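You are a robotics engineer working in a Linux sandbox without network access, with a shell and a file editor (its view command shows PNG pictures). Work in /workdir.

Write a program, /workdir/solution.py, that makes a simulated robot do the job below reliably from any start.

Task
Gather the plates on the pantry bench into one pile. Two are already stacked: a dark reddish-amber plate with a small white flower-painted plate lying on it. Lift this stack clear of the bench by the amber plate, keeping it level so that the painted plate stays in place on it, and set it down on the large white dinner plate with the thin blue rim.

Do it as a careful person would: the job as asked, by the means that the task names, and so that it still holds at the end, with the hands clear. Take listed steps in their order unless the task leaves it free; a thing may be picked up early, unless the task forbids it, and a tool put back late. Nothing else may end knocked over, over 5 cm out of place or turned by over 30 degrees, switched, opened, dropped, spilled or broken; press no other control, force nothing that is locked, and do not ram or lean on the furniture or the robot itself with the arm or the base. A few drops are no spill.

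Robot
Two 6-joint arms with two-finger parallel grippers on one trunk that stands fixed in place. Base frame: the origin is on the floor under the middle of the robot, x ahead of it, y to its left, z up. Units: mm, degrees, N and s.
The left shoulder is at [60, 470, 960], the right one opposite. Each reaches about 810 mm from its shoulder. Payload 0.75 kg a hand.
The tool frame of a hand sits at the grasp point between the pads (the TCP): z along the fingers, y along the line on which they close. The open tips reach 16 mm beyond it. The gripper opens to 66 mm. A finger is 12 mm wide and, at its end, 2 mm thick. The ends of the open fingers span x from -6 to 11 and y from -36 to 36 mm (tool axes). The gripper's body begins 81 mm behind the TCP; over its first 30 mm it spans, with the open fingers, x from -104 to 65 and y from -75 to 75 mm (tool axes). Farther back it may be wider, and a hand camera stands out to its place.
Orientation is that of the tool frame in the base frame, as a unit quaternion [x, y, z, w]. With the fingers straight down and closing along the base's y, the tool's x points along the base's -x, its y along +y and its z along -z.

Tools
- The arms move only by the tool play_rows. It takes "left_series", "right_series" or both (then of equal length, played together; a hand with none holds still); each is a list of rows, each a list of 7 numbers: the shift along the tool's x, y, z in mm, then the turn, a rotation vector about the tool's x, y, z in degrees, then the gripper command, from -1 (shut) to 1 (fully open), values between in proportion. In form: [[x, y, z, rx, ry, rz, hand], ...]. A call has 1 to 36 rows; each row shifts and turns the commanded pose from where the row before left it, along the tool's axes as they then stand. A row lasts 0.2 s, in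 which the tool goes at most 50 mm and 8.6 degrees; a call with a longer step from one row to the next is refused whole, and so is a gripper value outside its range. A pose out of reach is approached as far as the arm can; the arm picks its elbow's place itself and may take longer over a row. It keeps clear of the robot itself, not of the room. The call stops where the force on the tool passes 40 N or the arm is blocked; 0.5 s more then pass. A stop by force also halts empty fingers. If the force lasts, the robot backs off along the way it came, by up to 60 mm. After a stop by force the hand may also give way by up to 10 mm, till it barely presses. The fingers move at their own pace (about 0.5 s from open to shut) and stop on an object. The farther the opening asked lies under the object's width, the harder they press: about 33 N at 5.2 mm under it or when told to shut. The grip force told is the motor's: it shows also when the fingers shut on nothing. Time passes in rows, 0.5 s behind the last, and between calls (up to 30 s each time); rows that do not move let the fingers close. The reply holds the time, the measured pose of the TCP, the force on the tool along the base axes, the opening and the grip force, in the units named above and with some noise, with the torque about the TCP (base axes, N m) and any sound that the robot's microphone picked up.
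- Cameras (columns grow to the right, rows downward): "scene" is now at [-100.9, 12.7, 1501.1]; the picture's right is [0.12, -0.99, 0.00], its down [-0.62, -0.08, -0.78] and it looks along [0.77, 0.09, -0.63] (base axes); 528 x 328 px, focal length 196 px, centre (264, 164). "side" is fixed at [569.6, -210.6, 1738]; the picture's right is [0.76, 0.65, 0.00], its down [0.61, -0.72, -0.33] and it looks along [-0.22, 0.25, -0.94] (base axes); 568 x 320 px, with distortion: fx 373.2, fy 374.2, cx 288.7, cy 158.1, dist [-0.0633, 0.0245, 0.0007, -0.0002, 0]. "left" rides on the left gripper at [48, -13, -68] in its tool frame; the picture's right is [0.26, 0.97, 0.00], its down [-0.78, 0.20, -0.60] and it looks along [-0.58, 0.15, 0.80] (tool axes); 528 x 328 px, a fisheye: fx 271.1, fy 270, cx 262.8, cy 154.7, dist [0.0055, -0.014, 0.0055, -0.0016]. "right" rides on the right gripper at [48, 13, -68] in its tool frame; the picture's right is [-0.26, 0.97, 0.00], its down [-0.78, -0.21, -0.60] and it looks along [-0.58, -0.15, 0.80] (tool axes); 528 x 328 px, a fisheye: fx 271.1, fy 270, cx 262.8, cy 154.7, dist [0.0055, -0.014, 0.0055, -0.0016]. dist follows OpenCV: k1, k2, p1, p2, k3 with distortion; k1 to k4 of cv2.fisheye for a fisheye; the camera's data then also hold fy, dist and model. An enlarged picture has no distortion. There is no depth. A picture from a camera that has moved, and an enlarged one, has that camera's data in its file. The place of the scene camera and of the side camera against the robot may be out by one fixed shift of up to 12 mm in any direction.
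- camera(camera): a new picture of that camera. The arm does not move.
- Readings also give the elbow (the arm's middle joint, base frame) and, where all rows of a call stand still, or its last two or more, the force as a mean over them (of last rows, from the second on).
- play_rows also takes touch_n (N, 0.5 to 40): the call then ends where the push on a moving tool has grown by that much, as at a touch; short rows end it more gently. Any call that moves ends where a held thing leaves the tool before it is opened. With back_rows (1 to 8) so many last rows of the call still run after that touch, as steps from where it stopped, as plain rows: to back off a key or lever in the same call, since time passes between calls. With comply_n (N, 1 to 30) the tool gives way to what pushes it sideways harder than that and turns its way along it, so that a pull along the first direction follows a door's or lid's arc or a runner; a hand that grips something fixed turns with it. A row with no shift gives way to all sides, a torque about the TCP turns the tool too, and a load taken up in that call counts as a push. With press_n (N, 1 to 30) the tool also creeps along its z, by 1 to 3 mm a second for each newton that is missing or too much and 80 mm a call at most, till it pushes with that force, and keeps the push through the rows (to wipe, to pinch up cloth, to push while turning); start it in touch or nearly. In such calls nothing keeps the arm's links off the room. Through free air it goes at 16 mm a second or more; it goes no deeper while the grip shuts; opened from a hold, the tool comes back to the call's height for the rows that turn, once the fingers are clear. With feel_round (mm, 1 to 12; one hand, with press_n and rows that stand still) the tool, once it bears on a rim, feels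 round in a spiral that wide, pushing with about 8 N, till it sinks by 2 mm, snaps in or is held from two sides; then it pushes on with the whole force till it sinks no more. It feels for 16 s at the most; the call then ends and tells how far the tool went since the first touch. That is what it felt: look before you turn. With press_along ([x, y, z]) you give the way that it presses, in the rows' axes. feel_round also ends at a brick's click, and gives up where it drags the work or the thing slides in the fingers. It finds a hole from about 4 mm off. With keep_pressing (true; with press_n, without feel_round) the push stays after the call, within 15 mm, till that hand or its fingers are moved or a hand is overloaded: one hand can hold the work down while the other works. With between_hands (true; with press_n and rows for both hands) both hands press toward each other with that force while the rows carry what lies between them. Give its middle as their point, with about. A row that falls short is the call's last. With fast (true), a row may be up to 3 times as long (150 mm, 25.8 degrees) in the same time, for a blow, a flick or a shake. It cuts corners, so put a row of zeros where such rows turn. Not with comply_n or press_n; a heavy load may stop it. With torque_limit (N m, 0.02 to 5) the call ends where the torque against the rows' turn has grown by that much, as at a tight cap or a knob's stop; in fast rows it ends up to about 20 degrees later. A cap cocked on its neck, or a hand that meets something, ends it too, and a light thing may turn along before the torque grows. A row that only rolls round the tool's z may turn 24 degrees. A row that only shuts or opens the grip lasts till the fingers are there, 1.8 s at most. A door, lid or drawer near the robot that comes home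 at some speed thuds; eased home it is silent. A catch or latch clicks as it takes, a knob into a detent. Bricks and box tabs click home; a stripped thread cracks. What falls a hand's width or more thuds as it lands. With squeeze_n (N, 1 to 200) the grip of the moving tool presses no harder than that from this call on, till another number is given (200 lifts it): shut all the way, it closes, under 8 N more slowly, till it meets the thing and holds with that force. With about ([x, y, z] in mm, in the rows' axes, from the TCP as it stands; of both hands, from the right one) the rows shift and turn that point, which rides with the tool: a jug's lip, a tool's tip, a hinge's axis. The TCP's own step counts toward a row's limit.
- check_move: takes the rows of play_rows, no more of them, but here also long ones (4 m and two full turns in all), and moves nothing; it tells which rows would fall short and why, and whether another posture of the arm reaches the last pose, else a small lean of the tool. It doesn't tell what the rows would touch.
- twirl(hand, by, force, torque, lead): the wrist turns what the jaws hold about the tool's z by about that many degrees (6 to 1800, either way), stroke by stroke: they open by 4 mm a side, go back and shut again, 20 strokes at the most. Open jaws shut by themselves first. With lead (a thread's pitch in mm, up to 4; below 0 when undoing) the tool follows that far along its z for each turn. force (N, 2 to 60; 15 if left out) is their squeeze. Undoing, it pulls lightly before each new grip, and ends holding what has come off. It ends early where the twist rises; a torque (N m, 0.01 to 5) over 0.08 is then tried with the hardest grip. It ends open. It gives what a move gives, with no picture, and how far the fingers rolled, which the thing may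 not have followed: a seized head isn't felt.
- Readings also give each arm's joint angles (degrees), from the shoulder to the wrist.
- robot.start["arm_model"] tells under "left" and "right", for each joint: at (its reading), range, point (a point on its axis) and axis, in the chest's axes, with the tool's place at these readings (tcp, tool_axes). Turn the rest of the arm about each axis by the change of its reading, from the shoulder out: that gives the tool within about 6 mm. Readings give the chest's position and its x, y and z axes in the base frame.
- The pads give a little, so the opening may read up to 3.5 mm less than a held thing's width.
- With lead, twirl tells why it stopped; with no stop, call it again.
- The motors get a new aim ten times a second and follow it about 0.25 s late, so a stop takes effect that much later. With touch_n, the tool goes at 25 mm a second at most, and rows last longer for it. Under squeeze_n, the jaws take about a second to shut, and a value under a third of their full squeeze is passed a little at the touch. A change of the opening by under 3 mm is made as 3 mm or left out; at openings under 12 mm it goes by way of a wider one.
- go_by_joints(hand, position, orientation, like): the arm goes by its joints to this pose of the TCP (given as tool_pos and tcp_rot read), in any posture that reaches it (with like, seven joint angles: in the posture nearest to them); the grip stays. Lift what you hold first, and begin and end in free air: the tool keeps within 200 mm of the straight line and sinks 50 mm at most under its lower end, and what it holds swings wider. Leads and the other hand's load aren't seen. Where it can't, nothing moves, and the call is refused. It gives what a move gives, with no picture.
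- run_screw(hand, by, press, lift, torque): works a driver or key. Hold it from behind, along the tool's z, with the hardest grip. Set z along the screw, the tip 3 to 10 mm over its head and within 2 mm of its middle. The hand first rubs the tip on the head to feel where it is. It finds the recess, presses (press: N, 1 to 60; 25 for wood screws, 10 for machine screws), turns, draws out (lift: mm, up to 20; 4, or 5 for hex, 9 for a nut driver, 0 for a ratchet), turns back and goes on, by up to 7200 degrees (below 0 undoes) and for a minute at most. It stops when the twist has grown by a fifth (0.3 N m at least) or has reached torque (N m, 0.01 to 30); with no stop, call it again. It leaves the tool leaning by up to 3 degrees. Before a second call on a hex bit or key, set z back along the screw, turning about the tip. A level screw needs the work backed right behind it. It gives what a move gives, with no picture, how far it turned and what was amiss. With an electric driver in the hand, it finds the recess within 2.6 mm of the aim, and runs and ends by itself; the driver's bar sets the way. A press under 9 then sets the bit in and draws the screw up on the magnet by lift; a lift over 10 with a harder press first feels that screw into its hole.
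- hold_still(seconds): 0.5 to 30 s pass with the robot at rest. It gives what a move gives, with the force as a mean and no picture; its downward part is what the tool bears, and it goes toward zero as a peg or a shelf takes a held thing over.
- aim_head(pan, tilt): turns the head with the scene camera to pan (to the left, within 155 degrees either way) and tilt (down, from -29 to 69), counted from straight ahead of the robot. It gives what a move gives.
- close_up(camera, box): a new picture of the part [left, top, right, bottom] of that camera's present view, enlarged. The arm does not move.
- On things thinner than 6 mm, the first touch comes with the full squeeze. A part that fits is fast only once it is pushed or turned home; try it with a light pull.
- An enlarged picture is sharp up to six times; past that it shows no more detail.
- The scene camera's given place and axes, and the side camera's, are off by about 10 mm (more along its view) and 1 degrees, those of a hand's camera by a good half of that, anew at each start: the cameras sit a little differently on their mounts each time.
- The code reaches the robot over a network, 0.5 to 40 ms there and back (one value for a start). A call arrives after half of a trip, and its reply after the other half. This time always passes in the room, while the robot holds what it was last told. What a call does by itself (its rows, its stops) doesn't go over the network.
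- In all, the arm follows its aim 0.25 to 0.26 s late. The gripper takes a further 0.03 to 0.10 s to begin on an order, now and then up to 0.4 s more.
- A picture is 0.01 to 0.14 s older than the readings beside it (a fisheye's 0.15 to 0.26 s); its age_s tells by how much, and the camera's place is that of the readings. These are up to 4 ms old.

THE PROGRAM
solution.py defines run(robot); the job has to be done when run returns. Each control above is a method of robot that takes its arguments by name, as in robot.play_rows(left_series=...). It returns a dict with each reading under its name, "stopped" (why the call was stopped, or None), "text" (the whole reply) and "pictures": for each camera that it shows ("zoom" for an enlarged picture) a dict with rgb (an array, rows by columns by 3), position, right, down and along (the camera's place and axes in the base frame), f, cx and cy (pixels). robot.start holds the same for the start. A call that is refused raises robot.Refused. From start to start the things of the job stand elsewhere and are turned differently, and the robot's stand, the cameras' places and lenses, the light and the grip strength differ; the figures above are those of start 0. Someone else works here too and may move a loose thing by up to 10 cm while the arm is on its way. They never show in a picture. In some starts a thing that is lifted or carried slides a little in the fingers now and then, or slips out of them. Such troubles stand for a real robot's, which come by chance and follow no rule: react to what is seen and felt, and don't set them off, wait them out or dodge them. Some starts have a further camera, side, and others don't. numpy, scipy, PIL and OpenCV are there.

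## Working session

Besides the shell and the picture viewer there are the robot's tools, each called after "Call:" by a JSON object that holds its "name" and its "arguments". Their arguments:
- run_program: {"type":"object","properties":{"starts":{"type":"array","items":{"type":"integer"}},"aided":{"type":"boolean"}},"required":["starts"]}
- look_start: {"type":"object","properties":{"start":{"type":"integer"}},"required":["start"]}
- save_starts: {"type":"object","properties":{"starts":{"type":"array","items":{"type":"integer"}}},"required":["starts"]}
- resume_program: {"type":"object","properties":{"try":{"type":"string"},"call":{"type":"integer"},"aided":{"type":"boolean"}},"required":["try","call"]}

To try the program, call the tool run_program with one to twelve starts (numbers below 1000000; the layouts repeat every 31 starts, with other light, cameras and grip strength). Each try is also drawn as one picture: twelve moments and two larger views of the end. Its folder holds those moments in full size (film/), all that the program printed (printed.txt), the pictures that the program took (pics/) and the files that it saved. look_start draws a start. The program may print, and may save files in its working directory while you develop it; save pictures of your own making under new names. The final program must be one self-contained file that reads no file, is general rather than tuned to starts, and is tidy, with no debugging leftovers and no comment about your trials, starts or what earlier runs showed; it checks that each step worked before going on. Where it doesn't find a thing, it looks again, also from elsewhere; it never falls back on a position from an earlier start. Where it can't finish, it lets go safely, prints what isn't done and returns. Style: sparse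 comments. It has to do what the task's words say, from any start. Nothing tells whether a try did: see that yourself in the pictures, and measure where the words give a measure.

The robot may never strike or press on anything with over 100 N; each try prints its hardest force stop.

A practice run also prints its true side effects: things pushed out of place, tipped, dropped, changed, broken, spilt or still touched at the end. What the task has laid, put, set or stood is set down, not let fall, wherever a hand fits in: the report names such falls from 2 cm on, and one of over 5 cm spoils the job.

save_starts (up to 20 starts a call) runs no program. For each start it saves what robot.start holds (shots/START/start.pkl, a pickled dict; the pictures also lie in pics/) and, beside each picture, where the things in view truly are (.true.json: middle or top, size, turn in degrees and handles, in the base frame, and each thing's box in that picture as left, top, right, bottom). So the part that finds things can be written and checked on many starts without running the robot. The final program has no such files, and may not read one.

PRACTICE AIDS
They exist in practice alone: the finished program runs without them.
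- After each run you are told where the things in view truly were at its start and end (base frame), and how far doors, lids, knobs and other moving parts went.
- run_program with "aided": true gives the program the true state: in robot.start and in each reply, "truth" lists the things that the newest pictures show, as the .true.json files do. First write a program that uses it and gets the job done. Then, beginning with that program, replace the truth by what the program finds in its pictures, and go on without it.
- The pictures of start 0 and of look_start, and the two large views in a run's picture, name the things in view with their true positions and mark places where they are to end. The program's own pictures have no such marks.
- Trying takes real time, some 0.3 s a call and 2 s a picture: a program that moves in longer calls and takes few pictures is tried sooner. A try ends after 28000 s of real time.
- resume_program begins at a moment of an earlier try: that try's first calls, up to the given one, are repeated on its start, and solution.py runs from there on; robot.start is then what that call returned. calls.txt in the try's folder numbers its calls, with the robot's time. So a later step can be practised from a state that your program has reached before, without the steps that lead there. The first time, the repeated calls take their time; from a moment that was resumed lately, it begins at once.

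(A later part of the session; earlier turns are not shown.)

View /workdir/v/m_scene.png

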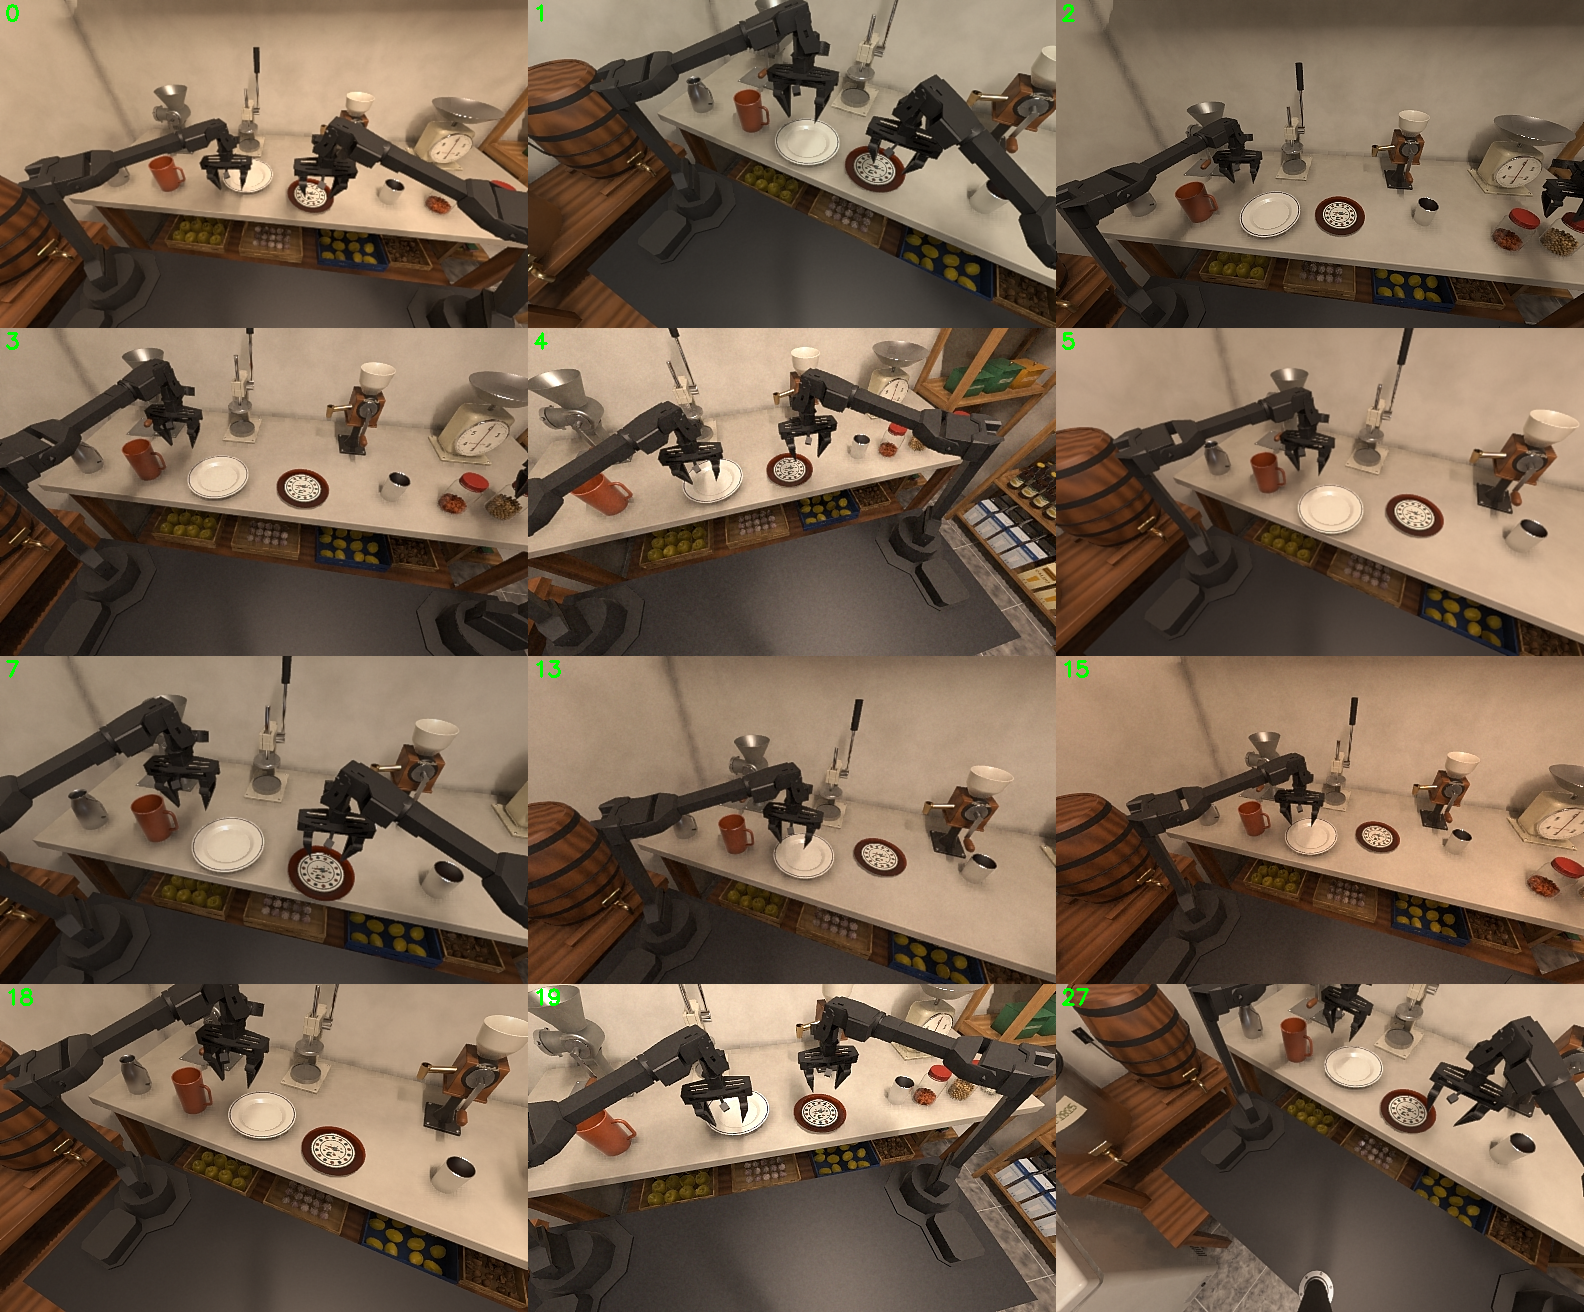

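View /workdir/v/m_side.png

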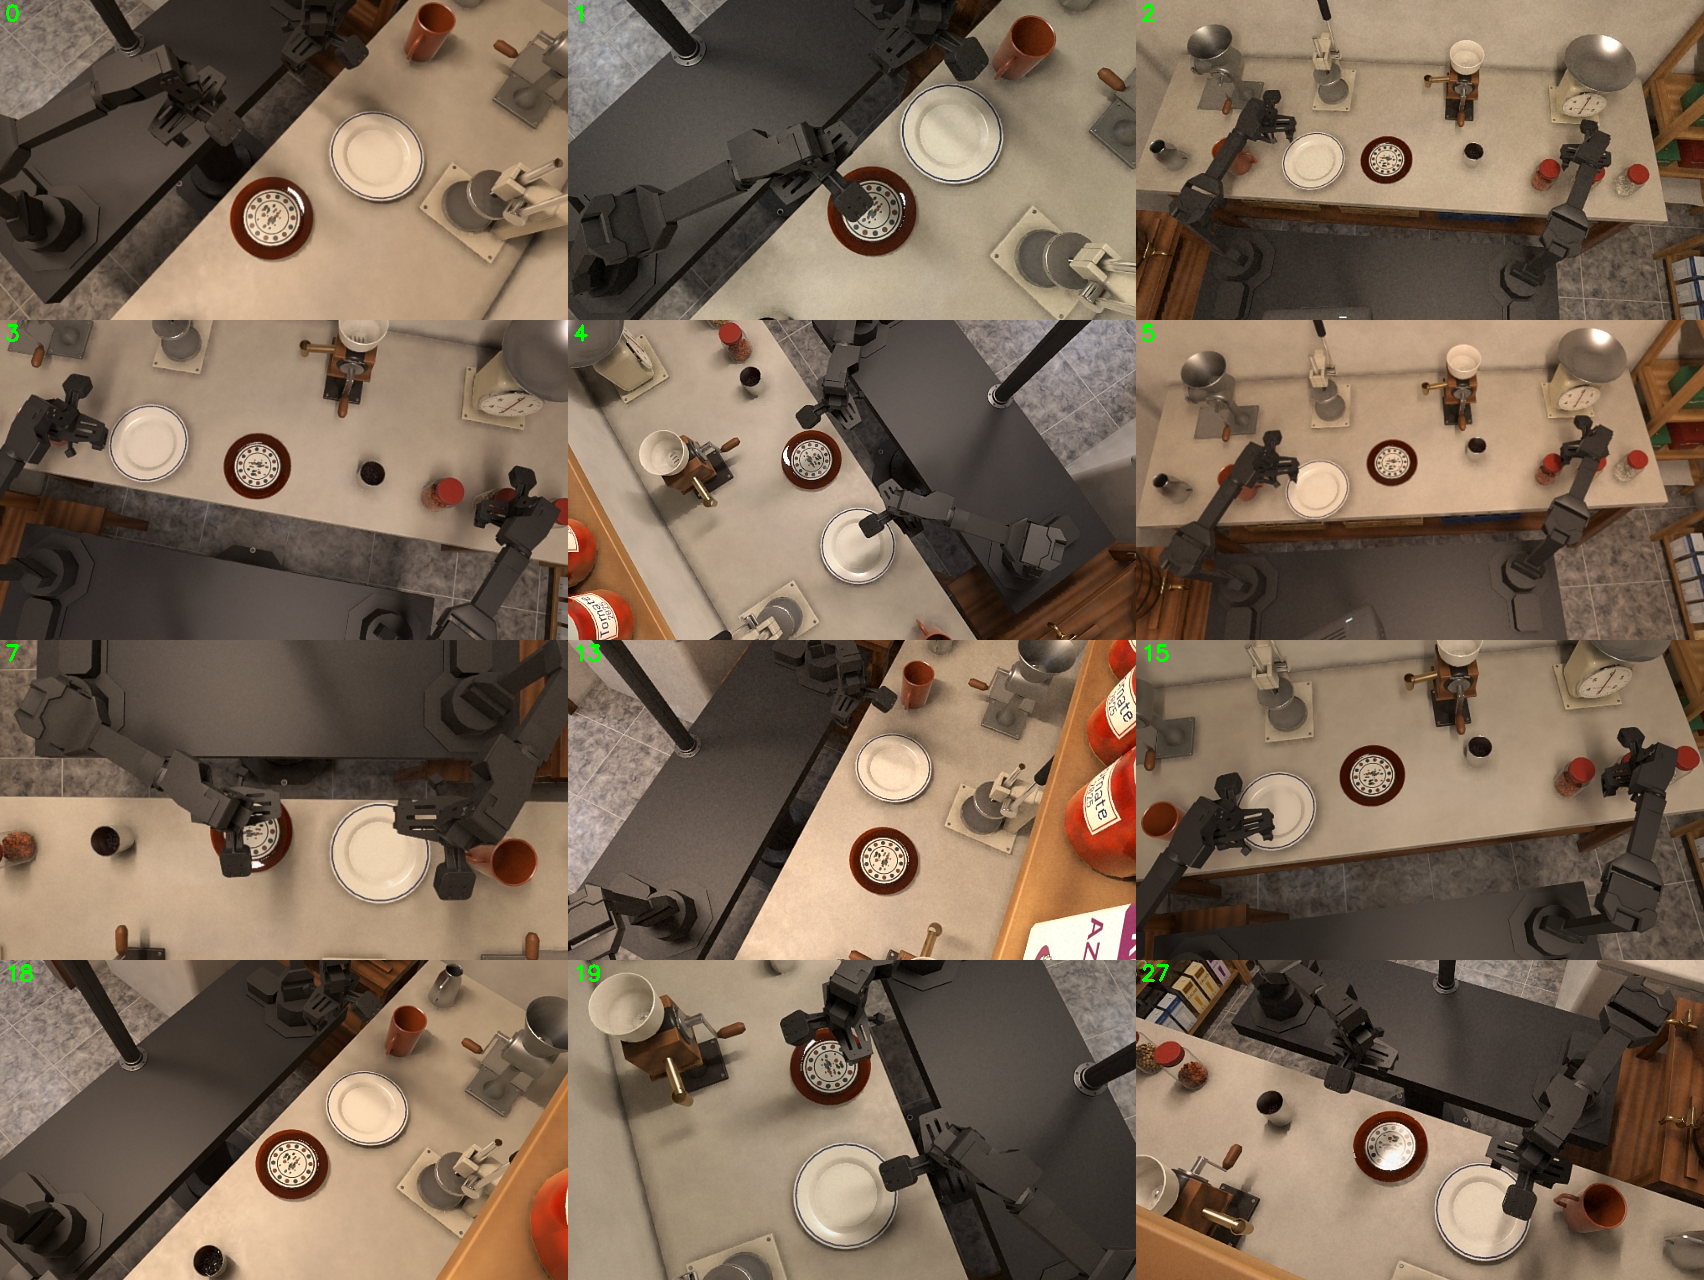

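View /workdir/v/m_right.png

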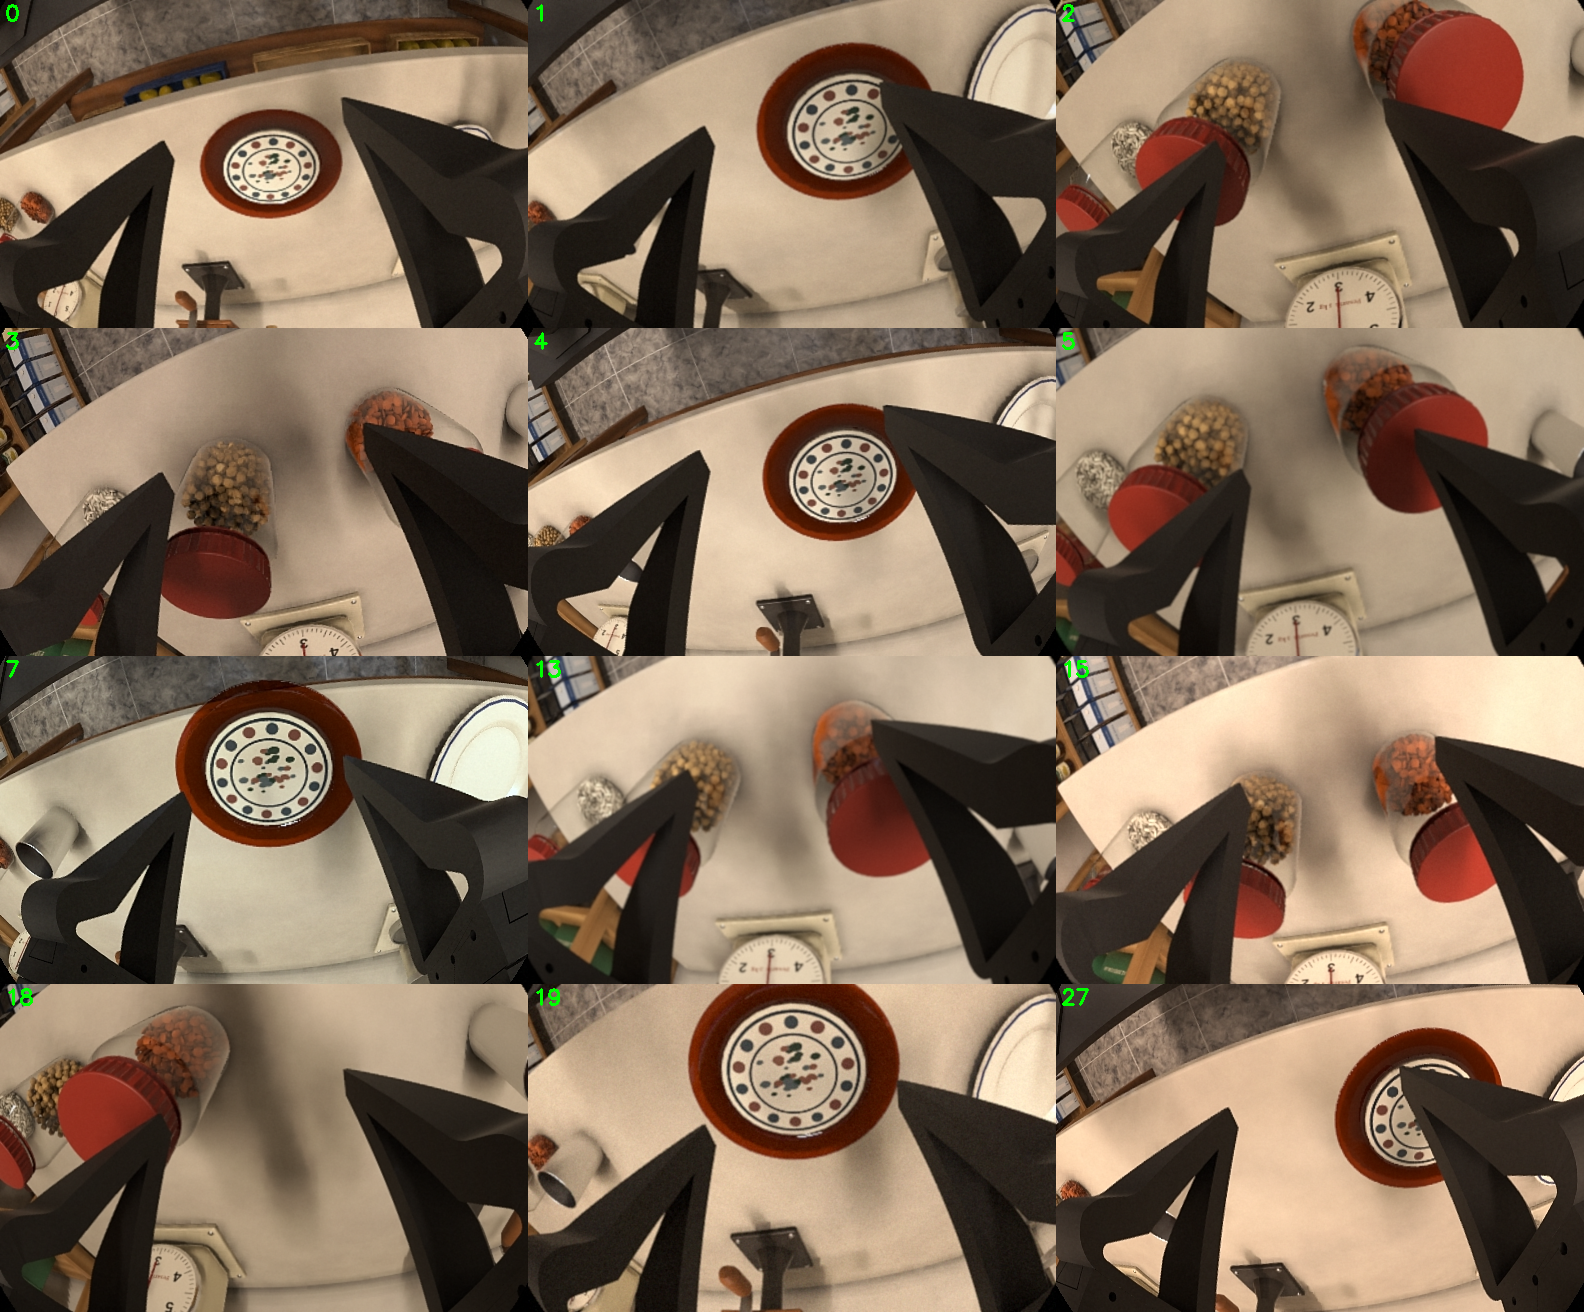

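```bash
cd /workdir; python3 - <<'E'
import pickle,numpy as np
for s in range(0,40,2):
    d=pickle.load(open(f'shots/{s}/start.pkl','rb'))
    p=d['pictures']
    print(s,d['left_tool_pos'],d['right_tool_pos'],d['chest position'],p['scene']['position'],p['scene']['f'],p['right']['f'],p['scene'].get('model'),d['left_joint angles'])
E
cat > lib0.py <<'E'
import numpy as np, cv2, pickle, time
from scipy.spatial.transform import Rotation as Rot

def pose_of(r, h):
    return np.array(r[h+'_tool_pos'], float), Rot.from_quat(r[h+'_tcp_rot']).as_matrix()

def tool_axes(az, pitch, yup=1):
    a, t = np.radians([az, pitch])
    f = np.array([np.cos(a), np.sin(a), 0.]); u = np.array([0, 0, 1.])
    z = f*np.cos(t) - u*np.sin(t); y = yup*(f*np.sin(t) + u*np.cos(t))
    return np.column_stack([np.cross(y, z), y, z])

def rows_to(p0, R0, p1, R1, g, mm=30., deg=7.):
    rv = Rot.from_matrix(R0.T @ R1).as_rotvec()
    n = int(max(1, np.ceil(np.linalg.norm(p1-p0)/mm), np.ceil(np.degrees(np.linalg.norm(rv))/deg)))
    rows = []; R = R0
    for i in range(n):
        rows.append([*map(float, R.T @ (p1-p0)/n), *map(float, np.degrees(rv)/n), float(g)])
        R = R @ Rot.from_rotvec(rv/n).as_matrix()
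    return rows

def brief(r, h):
    p, R = pose_of(r, h)
    return f"t={r['t']} p={p} pitch={np.degrees(-np.arcsin(R[2,2])):.1f} az={np.degrees(np.arctan2(R[1,2],R[0,2])):.1f} xtilt={np.degrees(np.arcsin(R[2,0])):.1f} F={r[h+'_force']} T={r[h+'_wrist_torque']} gap={r[h+'_finger_gap']} gf={r[h+'_finger_force']} stop={r['stopped']}"
E
cat lib0.py > solution.py; cat >> solution.py <<'E'

def run(robot):
    r = robot.start
    print(r['truth'])
    h='right'
    r = robot.play_rows(left_series=[[0,30,-10,0,0,0,1]]*8)
    print(r['text']); print(r.keys(), r['pictures'].keys())
    for i in range(3):
        r = robot.play_rows(left_series=[[0,0,0,0,0,0,1]]*2)
        print(brief(r,'left'))
    for i in range(4):
        r = robot.play_rows(left_series=[[1,0,0,0,0,0,1]]*2)
        print(brief(r,'left'))
    p,R = pose_of(r,h)
    az=45
    f=np.array([np.cos(np.radians(az)),np.sin(np.radians(az)),0])
    tgt=np.array([450,-114,1000.])-f*200
    R1=tool_axes(az,30)
    r=robot.go_by_joints(hand=h,position=list(tgt),orientation=list(Rot.from_matrix(R1).as_quat()))
    print(r['text']); print(tgt,brief(r,h))
    r=robot.camera(camera='right')
    print(r['text'])
    r=robot.aim_head(pan=-25,tilt=50)
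    print(r['text'], r['pictures'].keys())
    r=robot.camera(camera='scene')
    r=robot.camera(camera='side')
    z=robot.close_up(camera='scene',box=[200,110,330,220])
    print(z['text'],{k:(v if k!='rgb' else v.shape) for k,v in z['pictures']['zoom'].items()})
    z=robot.close_up(camera='right',box=[180,0,400,150])
    print(z['text'],{k:(v if k!='rgb' else v.shape) for k,v in z['pictures']['zoom'].items()})
E
```

```text
0 [312.4, 167.0, 1054.7] [270.4, -104.1, 1100.7] [0.0, 0.2, 960.0] [-100.9   12.7 1501.1] 196.0 271.1 None [50.2, 7.3, 0.0, 81.9, 0.1, 91.6, 50.1]
2 [428.6, 349.4, 1055.9] [390.0, -622.1, 1040.3] [0.2, 0.1, 960.2] [ -97.8   12.1 1507.3] 208.9 271.1 None [18.2, 5.9, 0.0, 83.5, -0.1, 91.2, 18.0]
4 [330.6, 128.2, 1054.7] [311.4, -168.9, 1088.3] [-0.1, -0.0, 960.1] [-118.5  -23.1 1477.8] 203.0 271.1 None [51.7, 15.9, 0.0, 69.9, 0.0, 95.0, 51.6]
6 [293.8, 197.6, 1112.2] [370.3, -660.6, 1043.1] [0.1, -0.0, 960.1] [-110.8   34.5 1492.5] 258.3 271.1 None [49.4, 1.3, 0.0, 78.5, 0.0, 100.9, 49.2]
8 [342.2, 240.5, 1081.6] [284.8, -56.3, 1053.8] [0.1, 0.0, 959.9] [-118.5   17.1 1476.1] 197.1 271.1 None [39.1, 1.4, 0.0, 84.3, 0.0, 95.0, 39.0]
10 [285.2, 210.7, 1153.6] [287.6, -37.3, 1054.4] [-0.0, -0.1, 959.9] [-114.6    9.5 1479.5] 255.7 271.1 None [49.0, 0.1, 0.0, 71.7, 0.0, 108.7, 49.0]
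12 [275.8, 222.4, 1156.4] [284.5, -54.2, 1053.7] [-0.1, 0.1, 959.7] [-105.5    3.2 1491.6] 249.6 271.1 None [48.9, -2.7, 0.0, 74.5, 0.0, 108.8, 48.9]
14 [330.1, 129.9, 1055.0] [267.9, -111.0, 1093.2] [0.0, 0.0, 959.9] [-106.3    6.5 1490.5] 237.0 271.1 None [51.6, 15.4, 0.0, 70.5, -0.1, 94.7, 51.6]
16 [345.6, 235.8, 1056.0] [382.3, -639.4, 1045.6] [0.1, -0.1, 960.0] [-114.3   20.6 1482.1] 208.4 271.1 None [39.4, 2.3, 0.0, 88.0, 0.0, 90.3, 39.2]
18 [291.6, 300.9, 1146.8] [396.5, -469.4, 1036.5] [-0.1, -0.1, 959.8] [-122.4   39.9 1480.2] 258.5 271.1 None [36.1, -11.3, 0.0, 85.7, 0.0, 106.2, 36.1]
20 [351.4, 294.7, 1056.2] [283.7, -60.1, 1054.7] [0.1, 0.2, 960.0] [-110.2    9.  1485.2] 201.7 271.1 None [31.1, -3.3, 0.0, 94.7, -0.1, 89.2, 31.0]
22 [275.9, 90.0, 1054.9] [331.3, -126.6, 1054.1] [-0.0, 0.1, 959.9] [-113.3   13.7 1481.8] 260.8 271.1 None [60.4, 16.0, 0.0, 69.6, 0.0, 95.0, 60.3]
24 [357.1, 268.8, 1099.3] [374.6, -655.5, 1073.2] [0.2, -0.0, 959.9] [-118.9   22.2 1477.1] 267.9 271.1 None [34.2, 0.8, 0.0, 81.6, -0.1, 98.3, 34.0]
26 [308.7, 173.8, 1120.0] [277.4, -83.9, 1054.4] [-0.1, 0.1, 960.1] [-104.2   14.8 1495.5] 258.1 271.1 None [50.0, 7.3, 0.0, 69.2, 0.1, 104.1, 49.9]
28 [307.3, 321.3, 1163.5] [287.8, -35.3, 1053.1] [0.1, -0.1, 960.0] [-126.5   40.  1475.9] 261.8 271.1 None [31.1, -10.0, 0.0, 81.0, -0.1, 109.5, 31.1]
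30 [311.9, 168.0, 1100.9] [284.0, -58.4, 1081.1] [0.2, -0.1, 960.0] [-104.3   23.3 1498. ] 269.7 271.1 None [50.1, 7.9, 0.0, 72.2, 0.1, 100.6, 50.0]
32 [322.8, 266.8, 1124.0] [396.2, -469.3, 1037.0] [0.0, 0.1, 960.0] [-104.3   17.6 1496.1] 250.1 271.1 None [37.7, -3.7, 0.0, 82.0, 0.0, 102.2, 37.6]
34 [273.5, 225.9, 1142.3] [283.4, -61.7, 1081.4] [-0.1, 0.1, 960.0] [-132.5   37.5 1469.2] 246.1 271.1 None [48.9, -4.4, 0.0, 79.3, -0.1, 105.7, 48.8]
36 [337.4, 246.9, 1104.6] [286.4, -43.8, 1053.7] [0.1, -0.1, 960.0] [-116.8   24.1 1480. ] 258.9 271.1 None [38.8, 0.4, 0.0, 81.1, 0.1, 99.2, 38.6]
38 [331.7, 255.7, 1106.2] [284.4, -58.0, 1085.3] [0.0, 0.0, 960.0] [-122.1   -6.2 1470.8] 212.3 271.1 None [38.3, -1.6, 0.0, 83.0, -0.1, 99.1, 38.2]
```

Call:
{"name": "run_program", "arguments": {"starts": [0], "aided": true}}

```text
start 0: the program ran to its end; ended at 13 s after 15 calls; force stops 0; side effects: none; picture: runs/003_start0/film.png
truly, at the start (base frame, mm): amber dessert plate middle [450.0, -114.0, 891.0], turned 90.0 degrees; dinner plate middle [542.0, 164.0, 892.0], turned 133.0 degrees; painted plate middle [450.0, -114.0, 891.0], turned 90.0 degrees; clay wine jug middle [450.0, 482.0, 945.0], turned -90.0 degrees; beaker of coffee beans middle [470.0, -424.0, 923.0], turned -90.0 degrees; coffee mill crank middle [643.0, -300.0, 1022.0], turned to 0.0 degrees (shut 0.0, open 360.0)
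truly, at the end (base frame, mm): amber dessert plate middle [450.0, -114.0, 891.0], turned 90.0 degrees; dinner plate middle [542.0, 164.0, 892.0], turned 133.0 degrees; painted plate middle [450.0, -114.0, 891.0], turned 90.0 degrees; beaker of coffee beans middle [470.0, -424.0, 923.0], turned -90.0 degrees; clay wine jug middle [450.0, 482.0, 945.0], turned -90.0 degrees; coffee mill crank middle [643.0, -300.0, 1022.0], turned to 0.0 degrees (shut 0.0, open 360.0); lid middle [450.0, -600.0, 1004.0], turned -90.0 degrees; screw jar of lentils middle [450.0, -600.0, 944.0], turned -90.0 degrees; meat mincer crank middle [643.0, 550.0, 1022.0], turned to 0.0 degrees (shut 0.0, open 360.0); steel oil can middle [450.0, 734.0, 943.0], turned -90.0 degrees
truly, parts that move: coffee mill crank turns from 0 (shut) to 360 (open) degrees: 0 at the start, 0 to 0 on the way, 0 at the end; meat mincer crank turns from 0 (shut) to 360 (open) degrees: 0 at the start, 0 to 0 on the way, 0 at the end; wine cask tap turns from 0 (shut) to 90 (open) degrees: 0 at the start, 0 to 0 on the way, 0 at the end
f=0.0 stop=None
t=7.7 p=[ 310.6  407.5 1134.7] pitch=88.9 az=180.0 xtilt=1.1 F=[12.9, -2.8, 9.9] T=[0.09, 0.13, 0.01] gap=66.1 gf=0.1 stop=None
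t=8.6 p=[ 309.1  407.6 1135.4] pitch=89.1 az=180.0 xtilt=0.9 F=[11.9, -1.6, 9.4] T=[0.06, -0.09, 0.0] gap=66.1 gf=0.2 stop=None
t: 11.2
left_tool_pos: [308.7, 407.5, 1135.0]
left_tcp_rot: [0.0, 1.0, 0.0, -0.009]
left_force: [10.8, -2.1, 6.9]
left_wrist_torque: [0.03, -0.02, -0.02]
left_finger_gap: 66.1
left_finger_force: 0.1
left_joint angles: [13.8, -17.2, 0.0, 93.6, 0.3, 104.6, 13.9]
left_elbow: [29.0, 478.0, 1264.2]
right_tool_pos: [307.9, -252.9, 993.9]
right_tcp_rot: [0.328, 0.806, 0.457, 0.184]
right_force: [9.6, 6.4, 2.1]
right_wrist_torque: [0.11, 0.16, 0.36]
right_finger_gap: 66.1
right_finger_force: 0.0
right_joint angles: [36.2, -30.1, 0.0, 150.6, 84.1, 8.4, 1.2]
right_elbow: [-20.0, -527.9, 1249.1]
chest position: [0.0, 0.2, 960.0]
chest axes: [[1.0, 0.0, 0.0], [0.0, 1.0, 0.0], [0.0, 0.0, 1.0]]
head pan, tilt: [6.9, 38.8]
[ 308.57864376 -255.42135624 1000.        ] t=11.2 p=[ 307.9 -252.9  993.9] pitch=31.0 az=45.9 xtilt=0.2 F=[9.6, 6.4, 2.1] T=[0.11, 0.16, 0.36] gap=66.1 gf=0.0 stop=None
taken
t: 12.6
left_tool_pos: [308.4, 407.7, 1134.8]
left_tcp_rot: [0.0, 1.0, 0.0, -0.009]
left_force: [9.3, -2.0, 6.5]
left_wrist_torque: [0.08, -0.01, 0.02]
left_finger_gap: 66.1
left_finger_force: 0.1
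left_joint angles: [13.9, -17.2, 0.0, 93.7, 0.3, 104.6, 13.9]
left_elbow: [29.0, 478.0, 1264.2]
right_tool_pos: [308.9, -254.9, 994.0]
right_tcp_rot: [0.332, 0.804, 0.455, 0.188]
right_force: [11.0, 3.8, 2.4]
right_wrist_torque: [0.09, 0.09, 0.42]
right_finger_gap: 66.1
right_finger_force: 0.1
right_joint angles: [36.2, -30.2, 0.0, 150.7, 84.5, 7.7, 0.9]
right_elbow: [-19.9, -529.0, 1249.1]
chest position: [0.0, 0.2, 960.0]
chest axes: [[1.0, 0.0, 0.0], [0.0, 1.0, 0.0], [0.0, 0.0, 1.0]]
head pan, tilt: [-24.9, 49.9] dict_keys([])
2.98 times; it has an f, cx and cy of its own {'position': array([-121.3,  -39.9, 1481.5]), 'right': array([-0.4214, -0.9069,  0.    ]), 'down': array([-0.6939,  0.3224, -0.6439]), 'along': array([ 0.5839, -0.2713, -0.7651]), 'f': 584.5, 'cx': 261.0, 'cy': 161.0, 'age_s': 0.108, 'rgb': (328, 528, 3)}
1.96 times; it has an f, cx and cy of its own {'position': array([ 239.6, -256.2, 1040.2]), 'right': array([0.5345, 0.1715, 0.8276]), 'down': array([ 0.1151, -0.9848,  0.1298]), 'along': array([ 0.8374,  0.0259, -0.5461]), 'f': 532.2, 'cx': 189.8, 'cy': 459.8, 'age_s': 0.203, 'rgb': (528, 528, 3)}
```

```bash
cd /workdir; ls runs/003_start0 runs/003_start0/*; cat runs/003_start0/calls.txt | cut -c1-150; grep -v '^\(left\|right\|chest\)' runs/003_start0/printed.txt | cut -c1-400 | head -20
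```

```text
runs/003_start0/calls.txt
runs/003_start0/film.png
runs/003_start0/printed.txt
runs/003_start0/solution.py

runs/003_start0:
calls.txt
film
film.png
pics
printed.txt
solution.py

runs/003_start0/film:
00_0s.png
01_0s.png
02_6s.png
03_6s.png
04_6s.png
05_11s.png
06_11s.png
07_13s.png
08_13s.png
09_13s.png
10_13s.png
11_13s.png

runs/003_start0/pics:
000_left.json
000_left.png
000_right.json
000_right.png
000_scene.json
000_scene.png
000_side.json
000_side.png
012_right.json
012_right.png
014_scene.json
014_scene.png
015_side.json
015_side.png
016_zoom.json
016_zoom.png
017_zoom.json
017_zoom.png
1 2.2 s play_rows
2 3.1 s play_rows
3 4.0 s play_rows
4 4.9 s play_rows
5 5.8 s play_rows
6 6.8 s play_rows
7 7.7 s play_rows
8 8.6 s play_rows
9 11.2 s go_by_joints
10 11.2 s camera
11 12.6 s aim_head
12 12.6 s camera
13 12.6 s camera
14 12.6 s close_up
15 12.6 s close_up
[{'name': 'amber dessert plate', 'centre': [450.0, -114.0, 891.0], 'size': [190.0, 190.0, 22.0], 'yaw': 90.0, 'tilt': 0, 'foot_top_z': [880.0, 902.0]}, {'name': 'dinner plate', 'centre': [542.0, 164.0, 892.0], 'size': [230.0, 230.0, 24.0], 'yaw': 133.0, 'tilt': 0, 'foot_top_z': [880.0, 904.0]}, {'name': 'painted plate', 'centre': [450.0, -114.0, 891.0], 'size': [128.0, 128.0, 8.0], 'yaw': 90.0, 't
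t: 2.2
head pan, tilt: [6.9, 38.8]
dict_keys(['stopped', 'text', 't', 'left_tool_pos', 'left_tcp_rot', 'left_force', 'left_wrist_torque', 'left_finger_gap', 'left_finger_force', 'left_joint angles', 'left_elbow', 'right_tool_pos', 'right_tcp_rot', 'right_force', 'right_wrist_torque', 'right_finger_gap', 'right_finger_force', 'right_joint angles', 'right_elbow', "left joints allow a turn about the tool's z of", 'chest position', 'ch
t=3.1 p=[ 314.4  406.9 1131.4] pitch=88.2 az=172.9 xtilt=1.8 F=[0.6, -0.7, -9.3] T=[-0.04, -0.41, 0.05] gap=66.1 gf=0.1 stop=None
t=4.0 p=[ 314.4  406.9 1131.7] pitch=88.3 az=172.5 xtilt=1.7 F=[0.8, -1.2, -8.7] T=[-0.02, -0.4, 0.06] gap=66.1 gf=0.0 stop=None
t=4.9 p=[ 314.5  406.8 1132.1] pitch=88.3 az=172.5 xtilt=1.7 F=[0.6, -1.7, -6.7] T=[0.05, -0.39, 0.07] gap=66.1 gf=0.0 stop=None
t=5.8 p=[ 313.7  406.9 1133.4] pitch=88.6 az=175.3 xtilt=1.4 F=[6.5, -1.6, 0.5] T=[0.02, -0.14, 0.05] gap=66.1 gf=0.0 stop=None
t=6.8 p=[ 312.7  407.3 1135. ] pitch=89.0 az=-179.9 xtilt=1.0 F=[12.2, -3.3, 7.7] T=[0.05, -0.11, 0.0] gap=66.1 gf=0.0 stop=None
t=7.7 p=[ 310.6  407.5 1134.7] pitch=88.9 az=180.0 xtilt=1.1 F=[12.9, -2.8, 9.9] T=[0.09, 0.13, 0.01] gap=66.1 gf=0.1 stop=None
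t=8.6 p=[ 309.1  407.6 1135.4] pitch=89.1 az=180.0 xtilt=0.9 F=[11.9, -1.6, 9.4] T=[0.06, -0.09, 0.0] gap=66.1 gf=0.2 stop=None
t: 11.2
head pan, tilt: [6.9, 38.8]
[ 308.57864376 -255.42135624 1000.        ] t=11.2 p=[ 307.9 -252.9  993.9] pitch=31.0 az=45.9 xtilt=0.2 F=[9.6, 6.4, 2.1] T=[0.11, 0.16, 0.36] gap=66.1 gf=0.0 stop=None
taken
t: 12.6
head pan, tilt: [-24.9, 49.9] dict_keys([])
2.98 times; it has an f, cx and cy of its own {'position': array([-121.3,  -39.9, 1481.5]), 'right': array([-0.4214, -0.9069,  0.    ]), 'down': array([-0.6939,  0.3224, -0.6439]), 'along': array([ 0.5839, -0.2713, -0.7651]), 'f': 584.5, 'cx': 261.0, 'cy': 161.0, 'age_s': 0.108, 'rgb': (328, 528, 3)}
1.96 times; it has an f, cx and cy of its own {'position': array([ 239.6, -256.2, 1040.2]), 'right': array([0.5345, 0.1715, 0.8276]), 'down': array([ 0.1151, -0.9848,  0.1298]), 'along': array([ 0.8374,  0.0259, -0.5461]), 'f': 532.2, 'cx': 189.8, 'cy': 459.8, 'age_s': 0.203, 'rgb': (528, 528, 3)}
```

View /workdir/runs/003_start0/film.png

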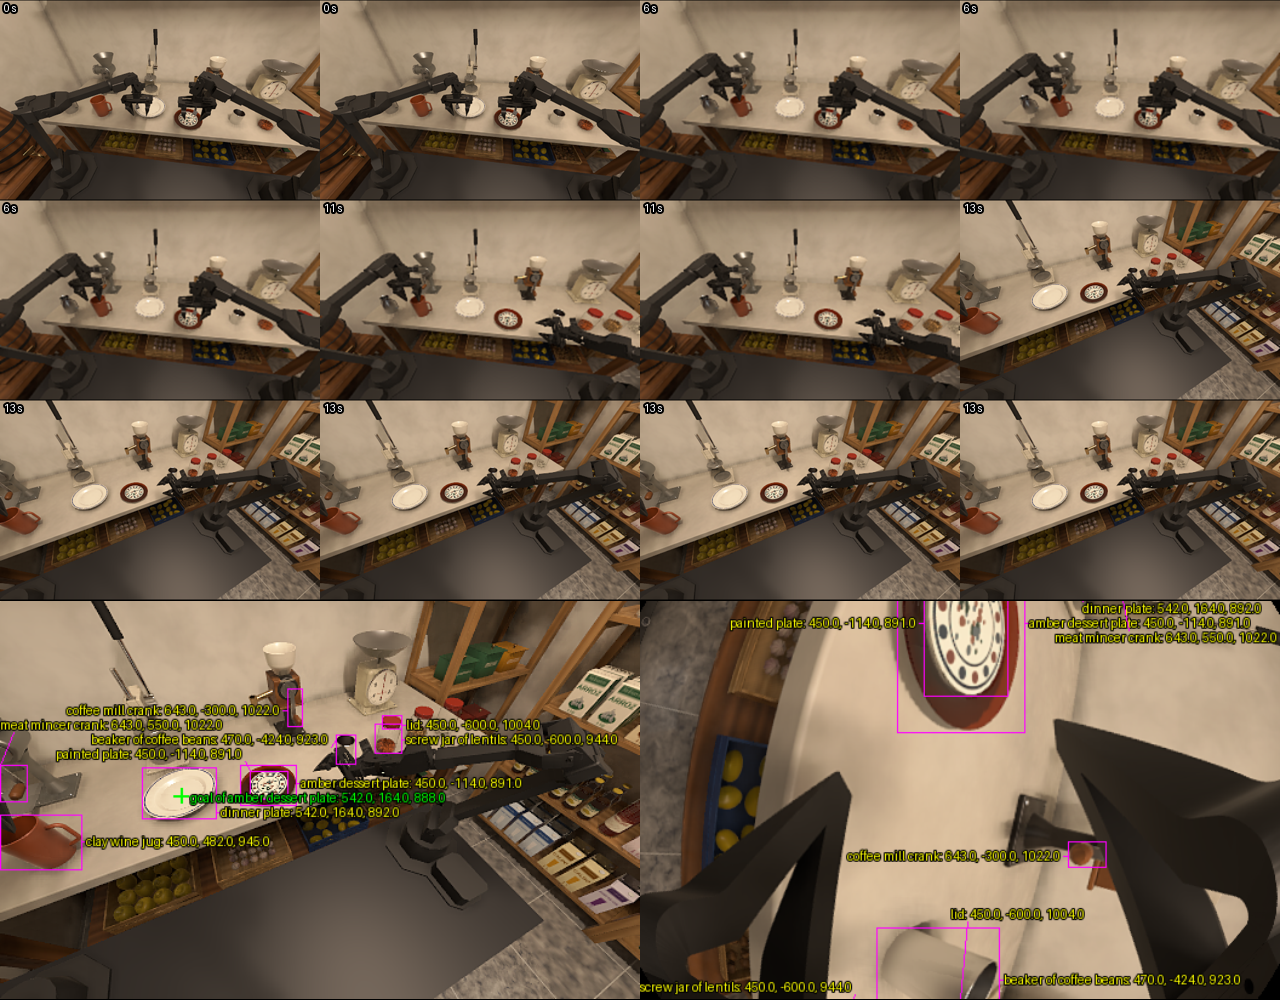

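```bash
cd /workdir; cat > tile.py <<'E'
import sys,cv2,numpy as np
out=sys.argv[1]; n=int(sys.argv[2]); fs=sys.argv[3:]
ims=[cv2.imread(f) for f in fs]
H=max(i.shape[0] for i in ims); W=max(i.shape[1] for i in ims)
T=[]
for f,i in zip(fs,ims):
    c=np.zeros((H,W,3),np.uint8); c[:i.shape[0],:i.shape[1]]=i
    cv2.putText(c,'/'.join(f.split('/')[1::2])[-28:-4],(4,14),0,0.45,(0,255,0),1); T.append(c)
while len(T)%n: T.append(T[0]*0)
cv2.imwrite(out,np.vstack([np.hstack(T[i:i+n]) for i in range(0,len(T),n)]))
E
python3 tile.py v/t.png 3 runs/003_start0/pics/01[567]*.png
```

```text
(no output)
```

View /workdir/v/t.png

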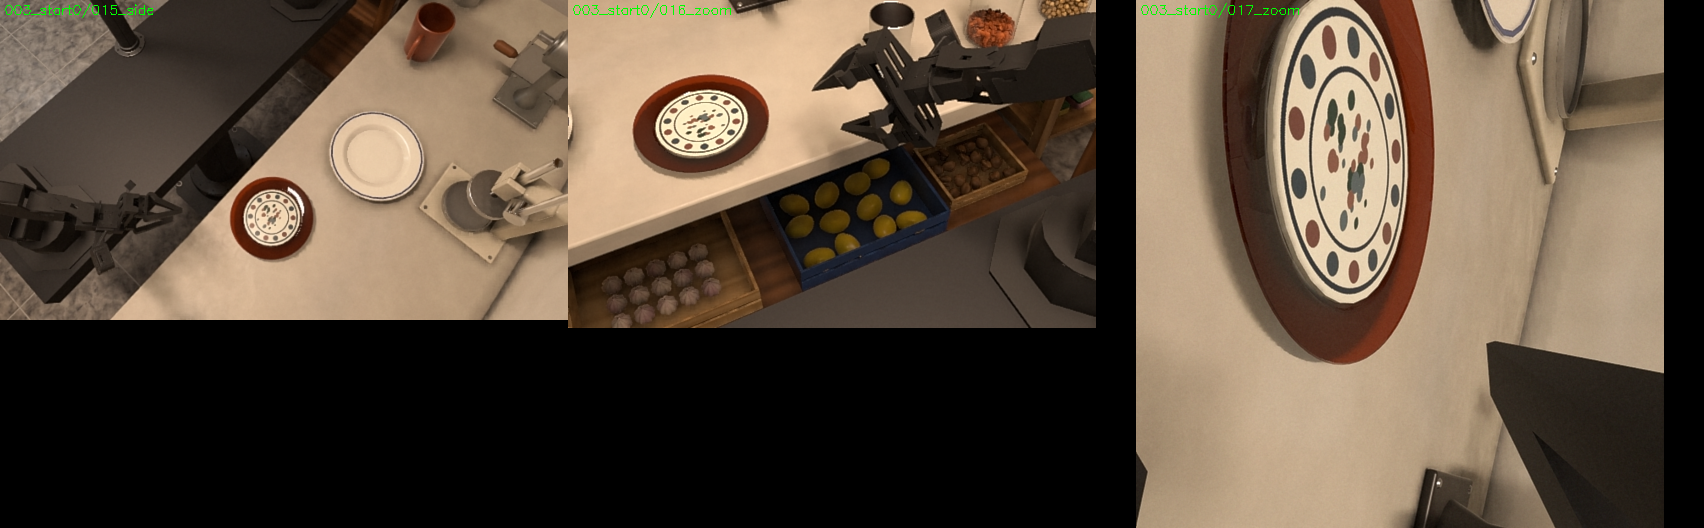

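```bash
cd /workdir; cat >> lib0.py <<'E'

class Arm:
    def __init__(s, robot, h):
        s.robot, s.h = robot, h
        s.r = robot.start
        s.p, s.R = pose_of(s.r, h); s.g = 1.
    def move(s, p=None, R=None, g=None, mm=30., deg=7., hold=1, **kw):
        p = s.p if p is None else np.array(p, float); R = s.R if R is None else R
        s.g = s.g if g is None else g
        rows = rows_to(s.p, s.R, p, R, s.g, mm, deg) + [[0]*6+[s.g]]*hold
        for i in range(0, len(rows), 36):
            s.r = s.robot.play_rows(**{s.h+'_series': rows[i:i+36]}, **kw)
        s.p, s.R = p, R
        print(s.h, 'cmd', np.round(p,1), brief(s.r, s.h), np.round(s.r[s.h+'_joint angles']))
        return s.r
    def joints(s, p, R, like=None):
        kw = {} if like is None else {'like': list(like)}
        s.r = s.robot.go_by_joints(hand=s.h, position=list(map(float,p)), orientation=list(map(float,Rot.from_matrix(R).as_quat())), **kw)
        s.p, s.R = np.array(p, float), R
        print(s.h, 'jnt', np.round(p,1), brief(s.r, s.h), np.round(s.r[s.h+'_joint angles']))
        return s.r

def proj(c, P):
    P = np.atleast_2d(P) - c['position']
    x, y, z = P@np.array(c['right']), P@np.array(c['down']), P@np.array(c['along'])
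    if c.get('model') == 'fisheye':
        r = np.hypot(x, y); th = np.arctan2(r, z); k = c['dist']
        td = th*(1+k[0]*th**2+k[1]*th**4+k[2]*th**6+k[3]*th**8)
        u, v = td*x/r, td*y/r
    else:
        u, v = x/z, y/z
    return np.column_stack([c['cx']+c['f']*u, c['cy']+c.get('fy', c['f'])*v])

def zoom_at(robot, cam, P, half):
    c = robot.camera(camera=cam)['pictures'][cam]
    u, v = proj(c, P)[0]
    H, W = c['rgb'].shape[:2]
    u = np.clip(u, half[0], W-half[0]); v = np.clip(v, half[1], H-half[1])
    return robot.close_up(camera=cam, box=[int(u-half[0]), int(v-half[1]), int(u+half[0]), int(v+half[1])])['pictures']['zoom']
def hdir(az): return np.array([np.cos(np.radians(az)), np.sin(np.radians(az)), 0.])
def truth(r): return [(t['name'][:6], t['centre'], t.get('tilt'), t.get('foot_top_z')) for t in r.get('truth', []) if 'plate' in t['name']]
E
cat lib0.py > solution.py; cat >> solution.py <<'E'

def run(robot):
    L, R = Arm(robot,'left'), Arm(robot,'right')
    L.move(L.p+[0,150,60])
    c = robot.camera(camera='scene')['pictures']['scene']
    # gripper profile: tool x along the line of sight
    P=np.array([280,-100,1130.]); x=np.array(c['position'])-P; x/=np.linalg.norm(x)
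    z=np.array([0.2,1,0.]); z-=x*(x@z); z/=np.linalg.norm(z)
    R.joints(P,np.column_stack([x,np.cross(z,x),z]))
    zoom_at(robot,'scene',P-70*z,(70,44))
    R.move(g=-1,hold=5)
    zoom_at(robot,'scene',P-70*z,(70,44))
    zoom_at(robot,'scene',P-30*z,(40,25))
    R.move(g=0,hold=5)
    A=np.array([450,-114,902.])
    R.joints(A-hdir(55)*150+[0,0,120],tool_axes(55,35))
    L.joints([270,-90,1050],tool_axes(-15,10))
    L.move([270,-90,912])
    zoom_at(robot,'left',A,(130,130))
    zoom_at(robot,'left',A-hdir(55)*70,(50,50))
    R.move(A-hdir(55)*130+[0,0,40])
    robot.camera(camera='right')
    zoom_at(robot,'left',A-hdir(55)*100,(130,130))
    zoom_at(robot,'scene',A-hdir(55)*60,(44,28))
E
```

```text
(no output)
```

Call:
{"name": "run_program", "arguments": {"starts": [0], "aided": true}}

```text
start 0: the program ran to its end; ended at 17 s after 24 calls; force stops 0; side effects: none; picture: runs/004_start0/film.png
truly, at the start (base frame, mm): amber dessert plate middle [450.0, -114.0, 891.0], turned 90.0 degrees; dinner plate middle [542.0, 164.0, 892.0], turned 133.0 degrees; painted plate middle [450.0, -114.0, 891.0], turned 90.0 degrees; clay wine jug middle [450.0, 482.0, 945.0], turned -90.0 degrees; beaker of coffee beans middle [470.0, -424.0, 923.0], turned -90.0 degrees; coffee mill crank middle [643.0, -300.0, 1022.0], turned to 0.0 degrees (shut 0.0, open 360.0)
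truly, at the end (base frame, mm): amber dessert plate middle [450.0, -114.0, 891.0], turned 90.0 degrees; dinner plate middle [542.0, 164.0, 892.0], turned 133.0 degrees; painted plate middle [450.0, -114.0, 891.0], turned 90.0 degrees; beaker of coffee beans middle [470.0, -424.0, 923.0], turned -90.0 degrees; coffee mill crank middle [643.0, -300.0, 1022.0], turned to 0.0 degrees (shut 0.0, open 360.0); screw jar of lentils middle [450.0, -600.0, 944.0], turned -90.0 degrees; lid middle [450.0, -600.0, 1004.0], turned -90.0 degrees
truly, parts that move: coffee mill crank turns from 0 (shut) to 360 (open) degrees: 0 at the start, 0 to 0 on the way, 0 at the end; meat mincer crank turns from 0 (shut) to 360 (open) degrees: 0 at the start, 0 to 0 on the way, 0 at the end
left cmd [ 312.4  317.  1114.7] t=1.9 p=[ 315.5  314.5 1112.2] pitch=89.1 az=156.9 xtilt=0.8 F=[12.8, -8.6, 7.3] T=[-0.11, -0.4, 0.07] gap=66.1 gf=0.0 stop=None [ 31. -10.   0.  91.   0. 100.  31.]
right jnt [ 280. -100. 1130.] t=5.1 p=[ 281.4  -96.  1118.5] pitch=4.1 az=76.3 xtilt=43.8 F=[10.2, 9.8, -1.0] T=[0.17, -0.09, 0.37] gap=66.1 gf=0.1 stop=None [ 46. -15.   0. 131. 122.  37.   4.]
right cmd [ 280. -100. 1130.] t=7.2 p=[ 281.9  -96.9 1117.7] pitch=4.3 az=76.2 xtilt=43.6 F=[3.7, 6.9, -3.4] T=[-0.04, 0.04, -0.12] gap=0.0 gf=25.9 stop=None [ 46. -15.   0. 131. 122.  36.   4.]
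right cmd [ 280. -100. 1130.] t=9.2 p=[ 282.1  -97.4 1118.7] pitch=3.9 az=76.2 xtilt=43.5 F=[8.2, 8.2, -1.9] T=[0.12, -0.02, -0.02] gap=33.1 gf=0.1 stop=None [ 46. -15.   0. 131. 122.  37.   3.]
right jnt [ 364.  -236.9 1022. ] t=11.1 p=[ 363.8 -234.4 1012.5] pitch=36.3 az=56.1 xtilt=1.2 F=[12.0, 5.3, -0.5] T=[0.14, 0.25, 0.18] gap=33.1 gf=0.0 stop=None [ 25. -17.   0. 134.  62.  28.  14.]
left jnt [ 270  -90 1050] t=13.5 p=[ 271.2  -86.3 1039.5] pitch=10.8 az=-14.1 xtilt=0.9 F=[-2.1, 22.8, -1.0] T=[0.01, 0.01, 0.44] gap=66.1 gf=0.1 stop=None [ 88.  36.   0.  72. -84.  71.  14.]
left cmd [270. -90. 912.] t=15.2 p=[269.1 -88.4 907.4] pitch=10.4 az=-14.3 xtilt=0.3 F=[-0.2, -5.2, 3.6] T=[0.06, -0.05, 0.29] gap=66.1 gf=0.0 stop=None [ 88.  48.   0.  76. -91.  71.  33.]
right cmd [ 375.4 -220.5  942. ] t=16.6 p=[ 374.7 -220.2  941.9] pitch=35.0 az=55.0 xtilt=0.2 F=[0.9, -1.0, 5.2] T=[0.08, 0.02, 0.18] gap=33.1 gf=0.1 stop=None [ 28.  -5.   0. 139. 103.  23. -31.]
```

```bash
cd /workdir; ls runs/004_start0/pics | grep png; python3 tile.py v/t.png 3 runs/004_start0/pics/*zoom.png runs/004_start0/pics/02*right.png runs/004_start0/pics/02*left.png
```

```text
000_left.png
000_right.png
000_scene.png
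000_side.png
002_scene.png
004_scene.png
005_zoom.png
007_scene.png
008_zoom.png
009_scene.png
010_zoom.png
016_left.png
017_zoom.png
018_left.png
019_zoom.png
021_right.png
022_left.png
023_zoom.png
024_scene.png
025_zoom.png
```

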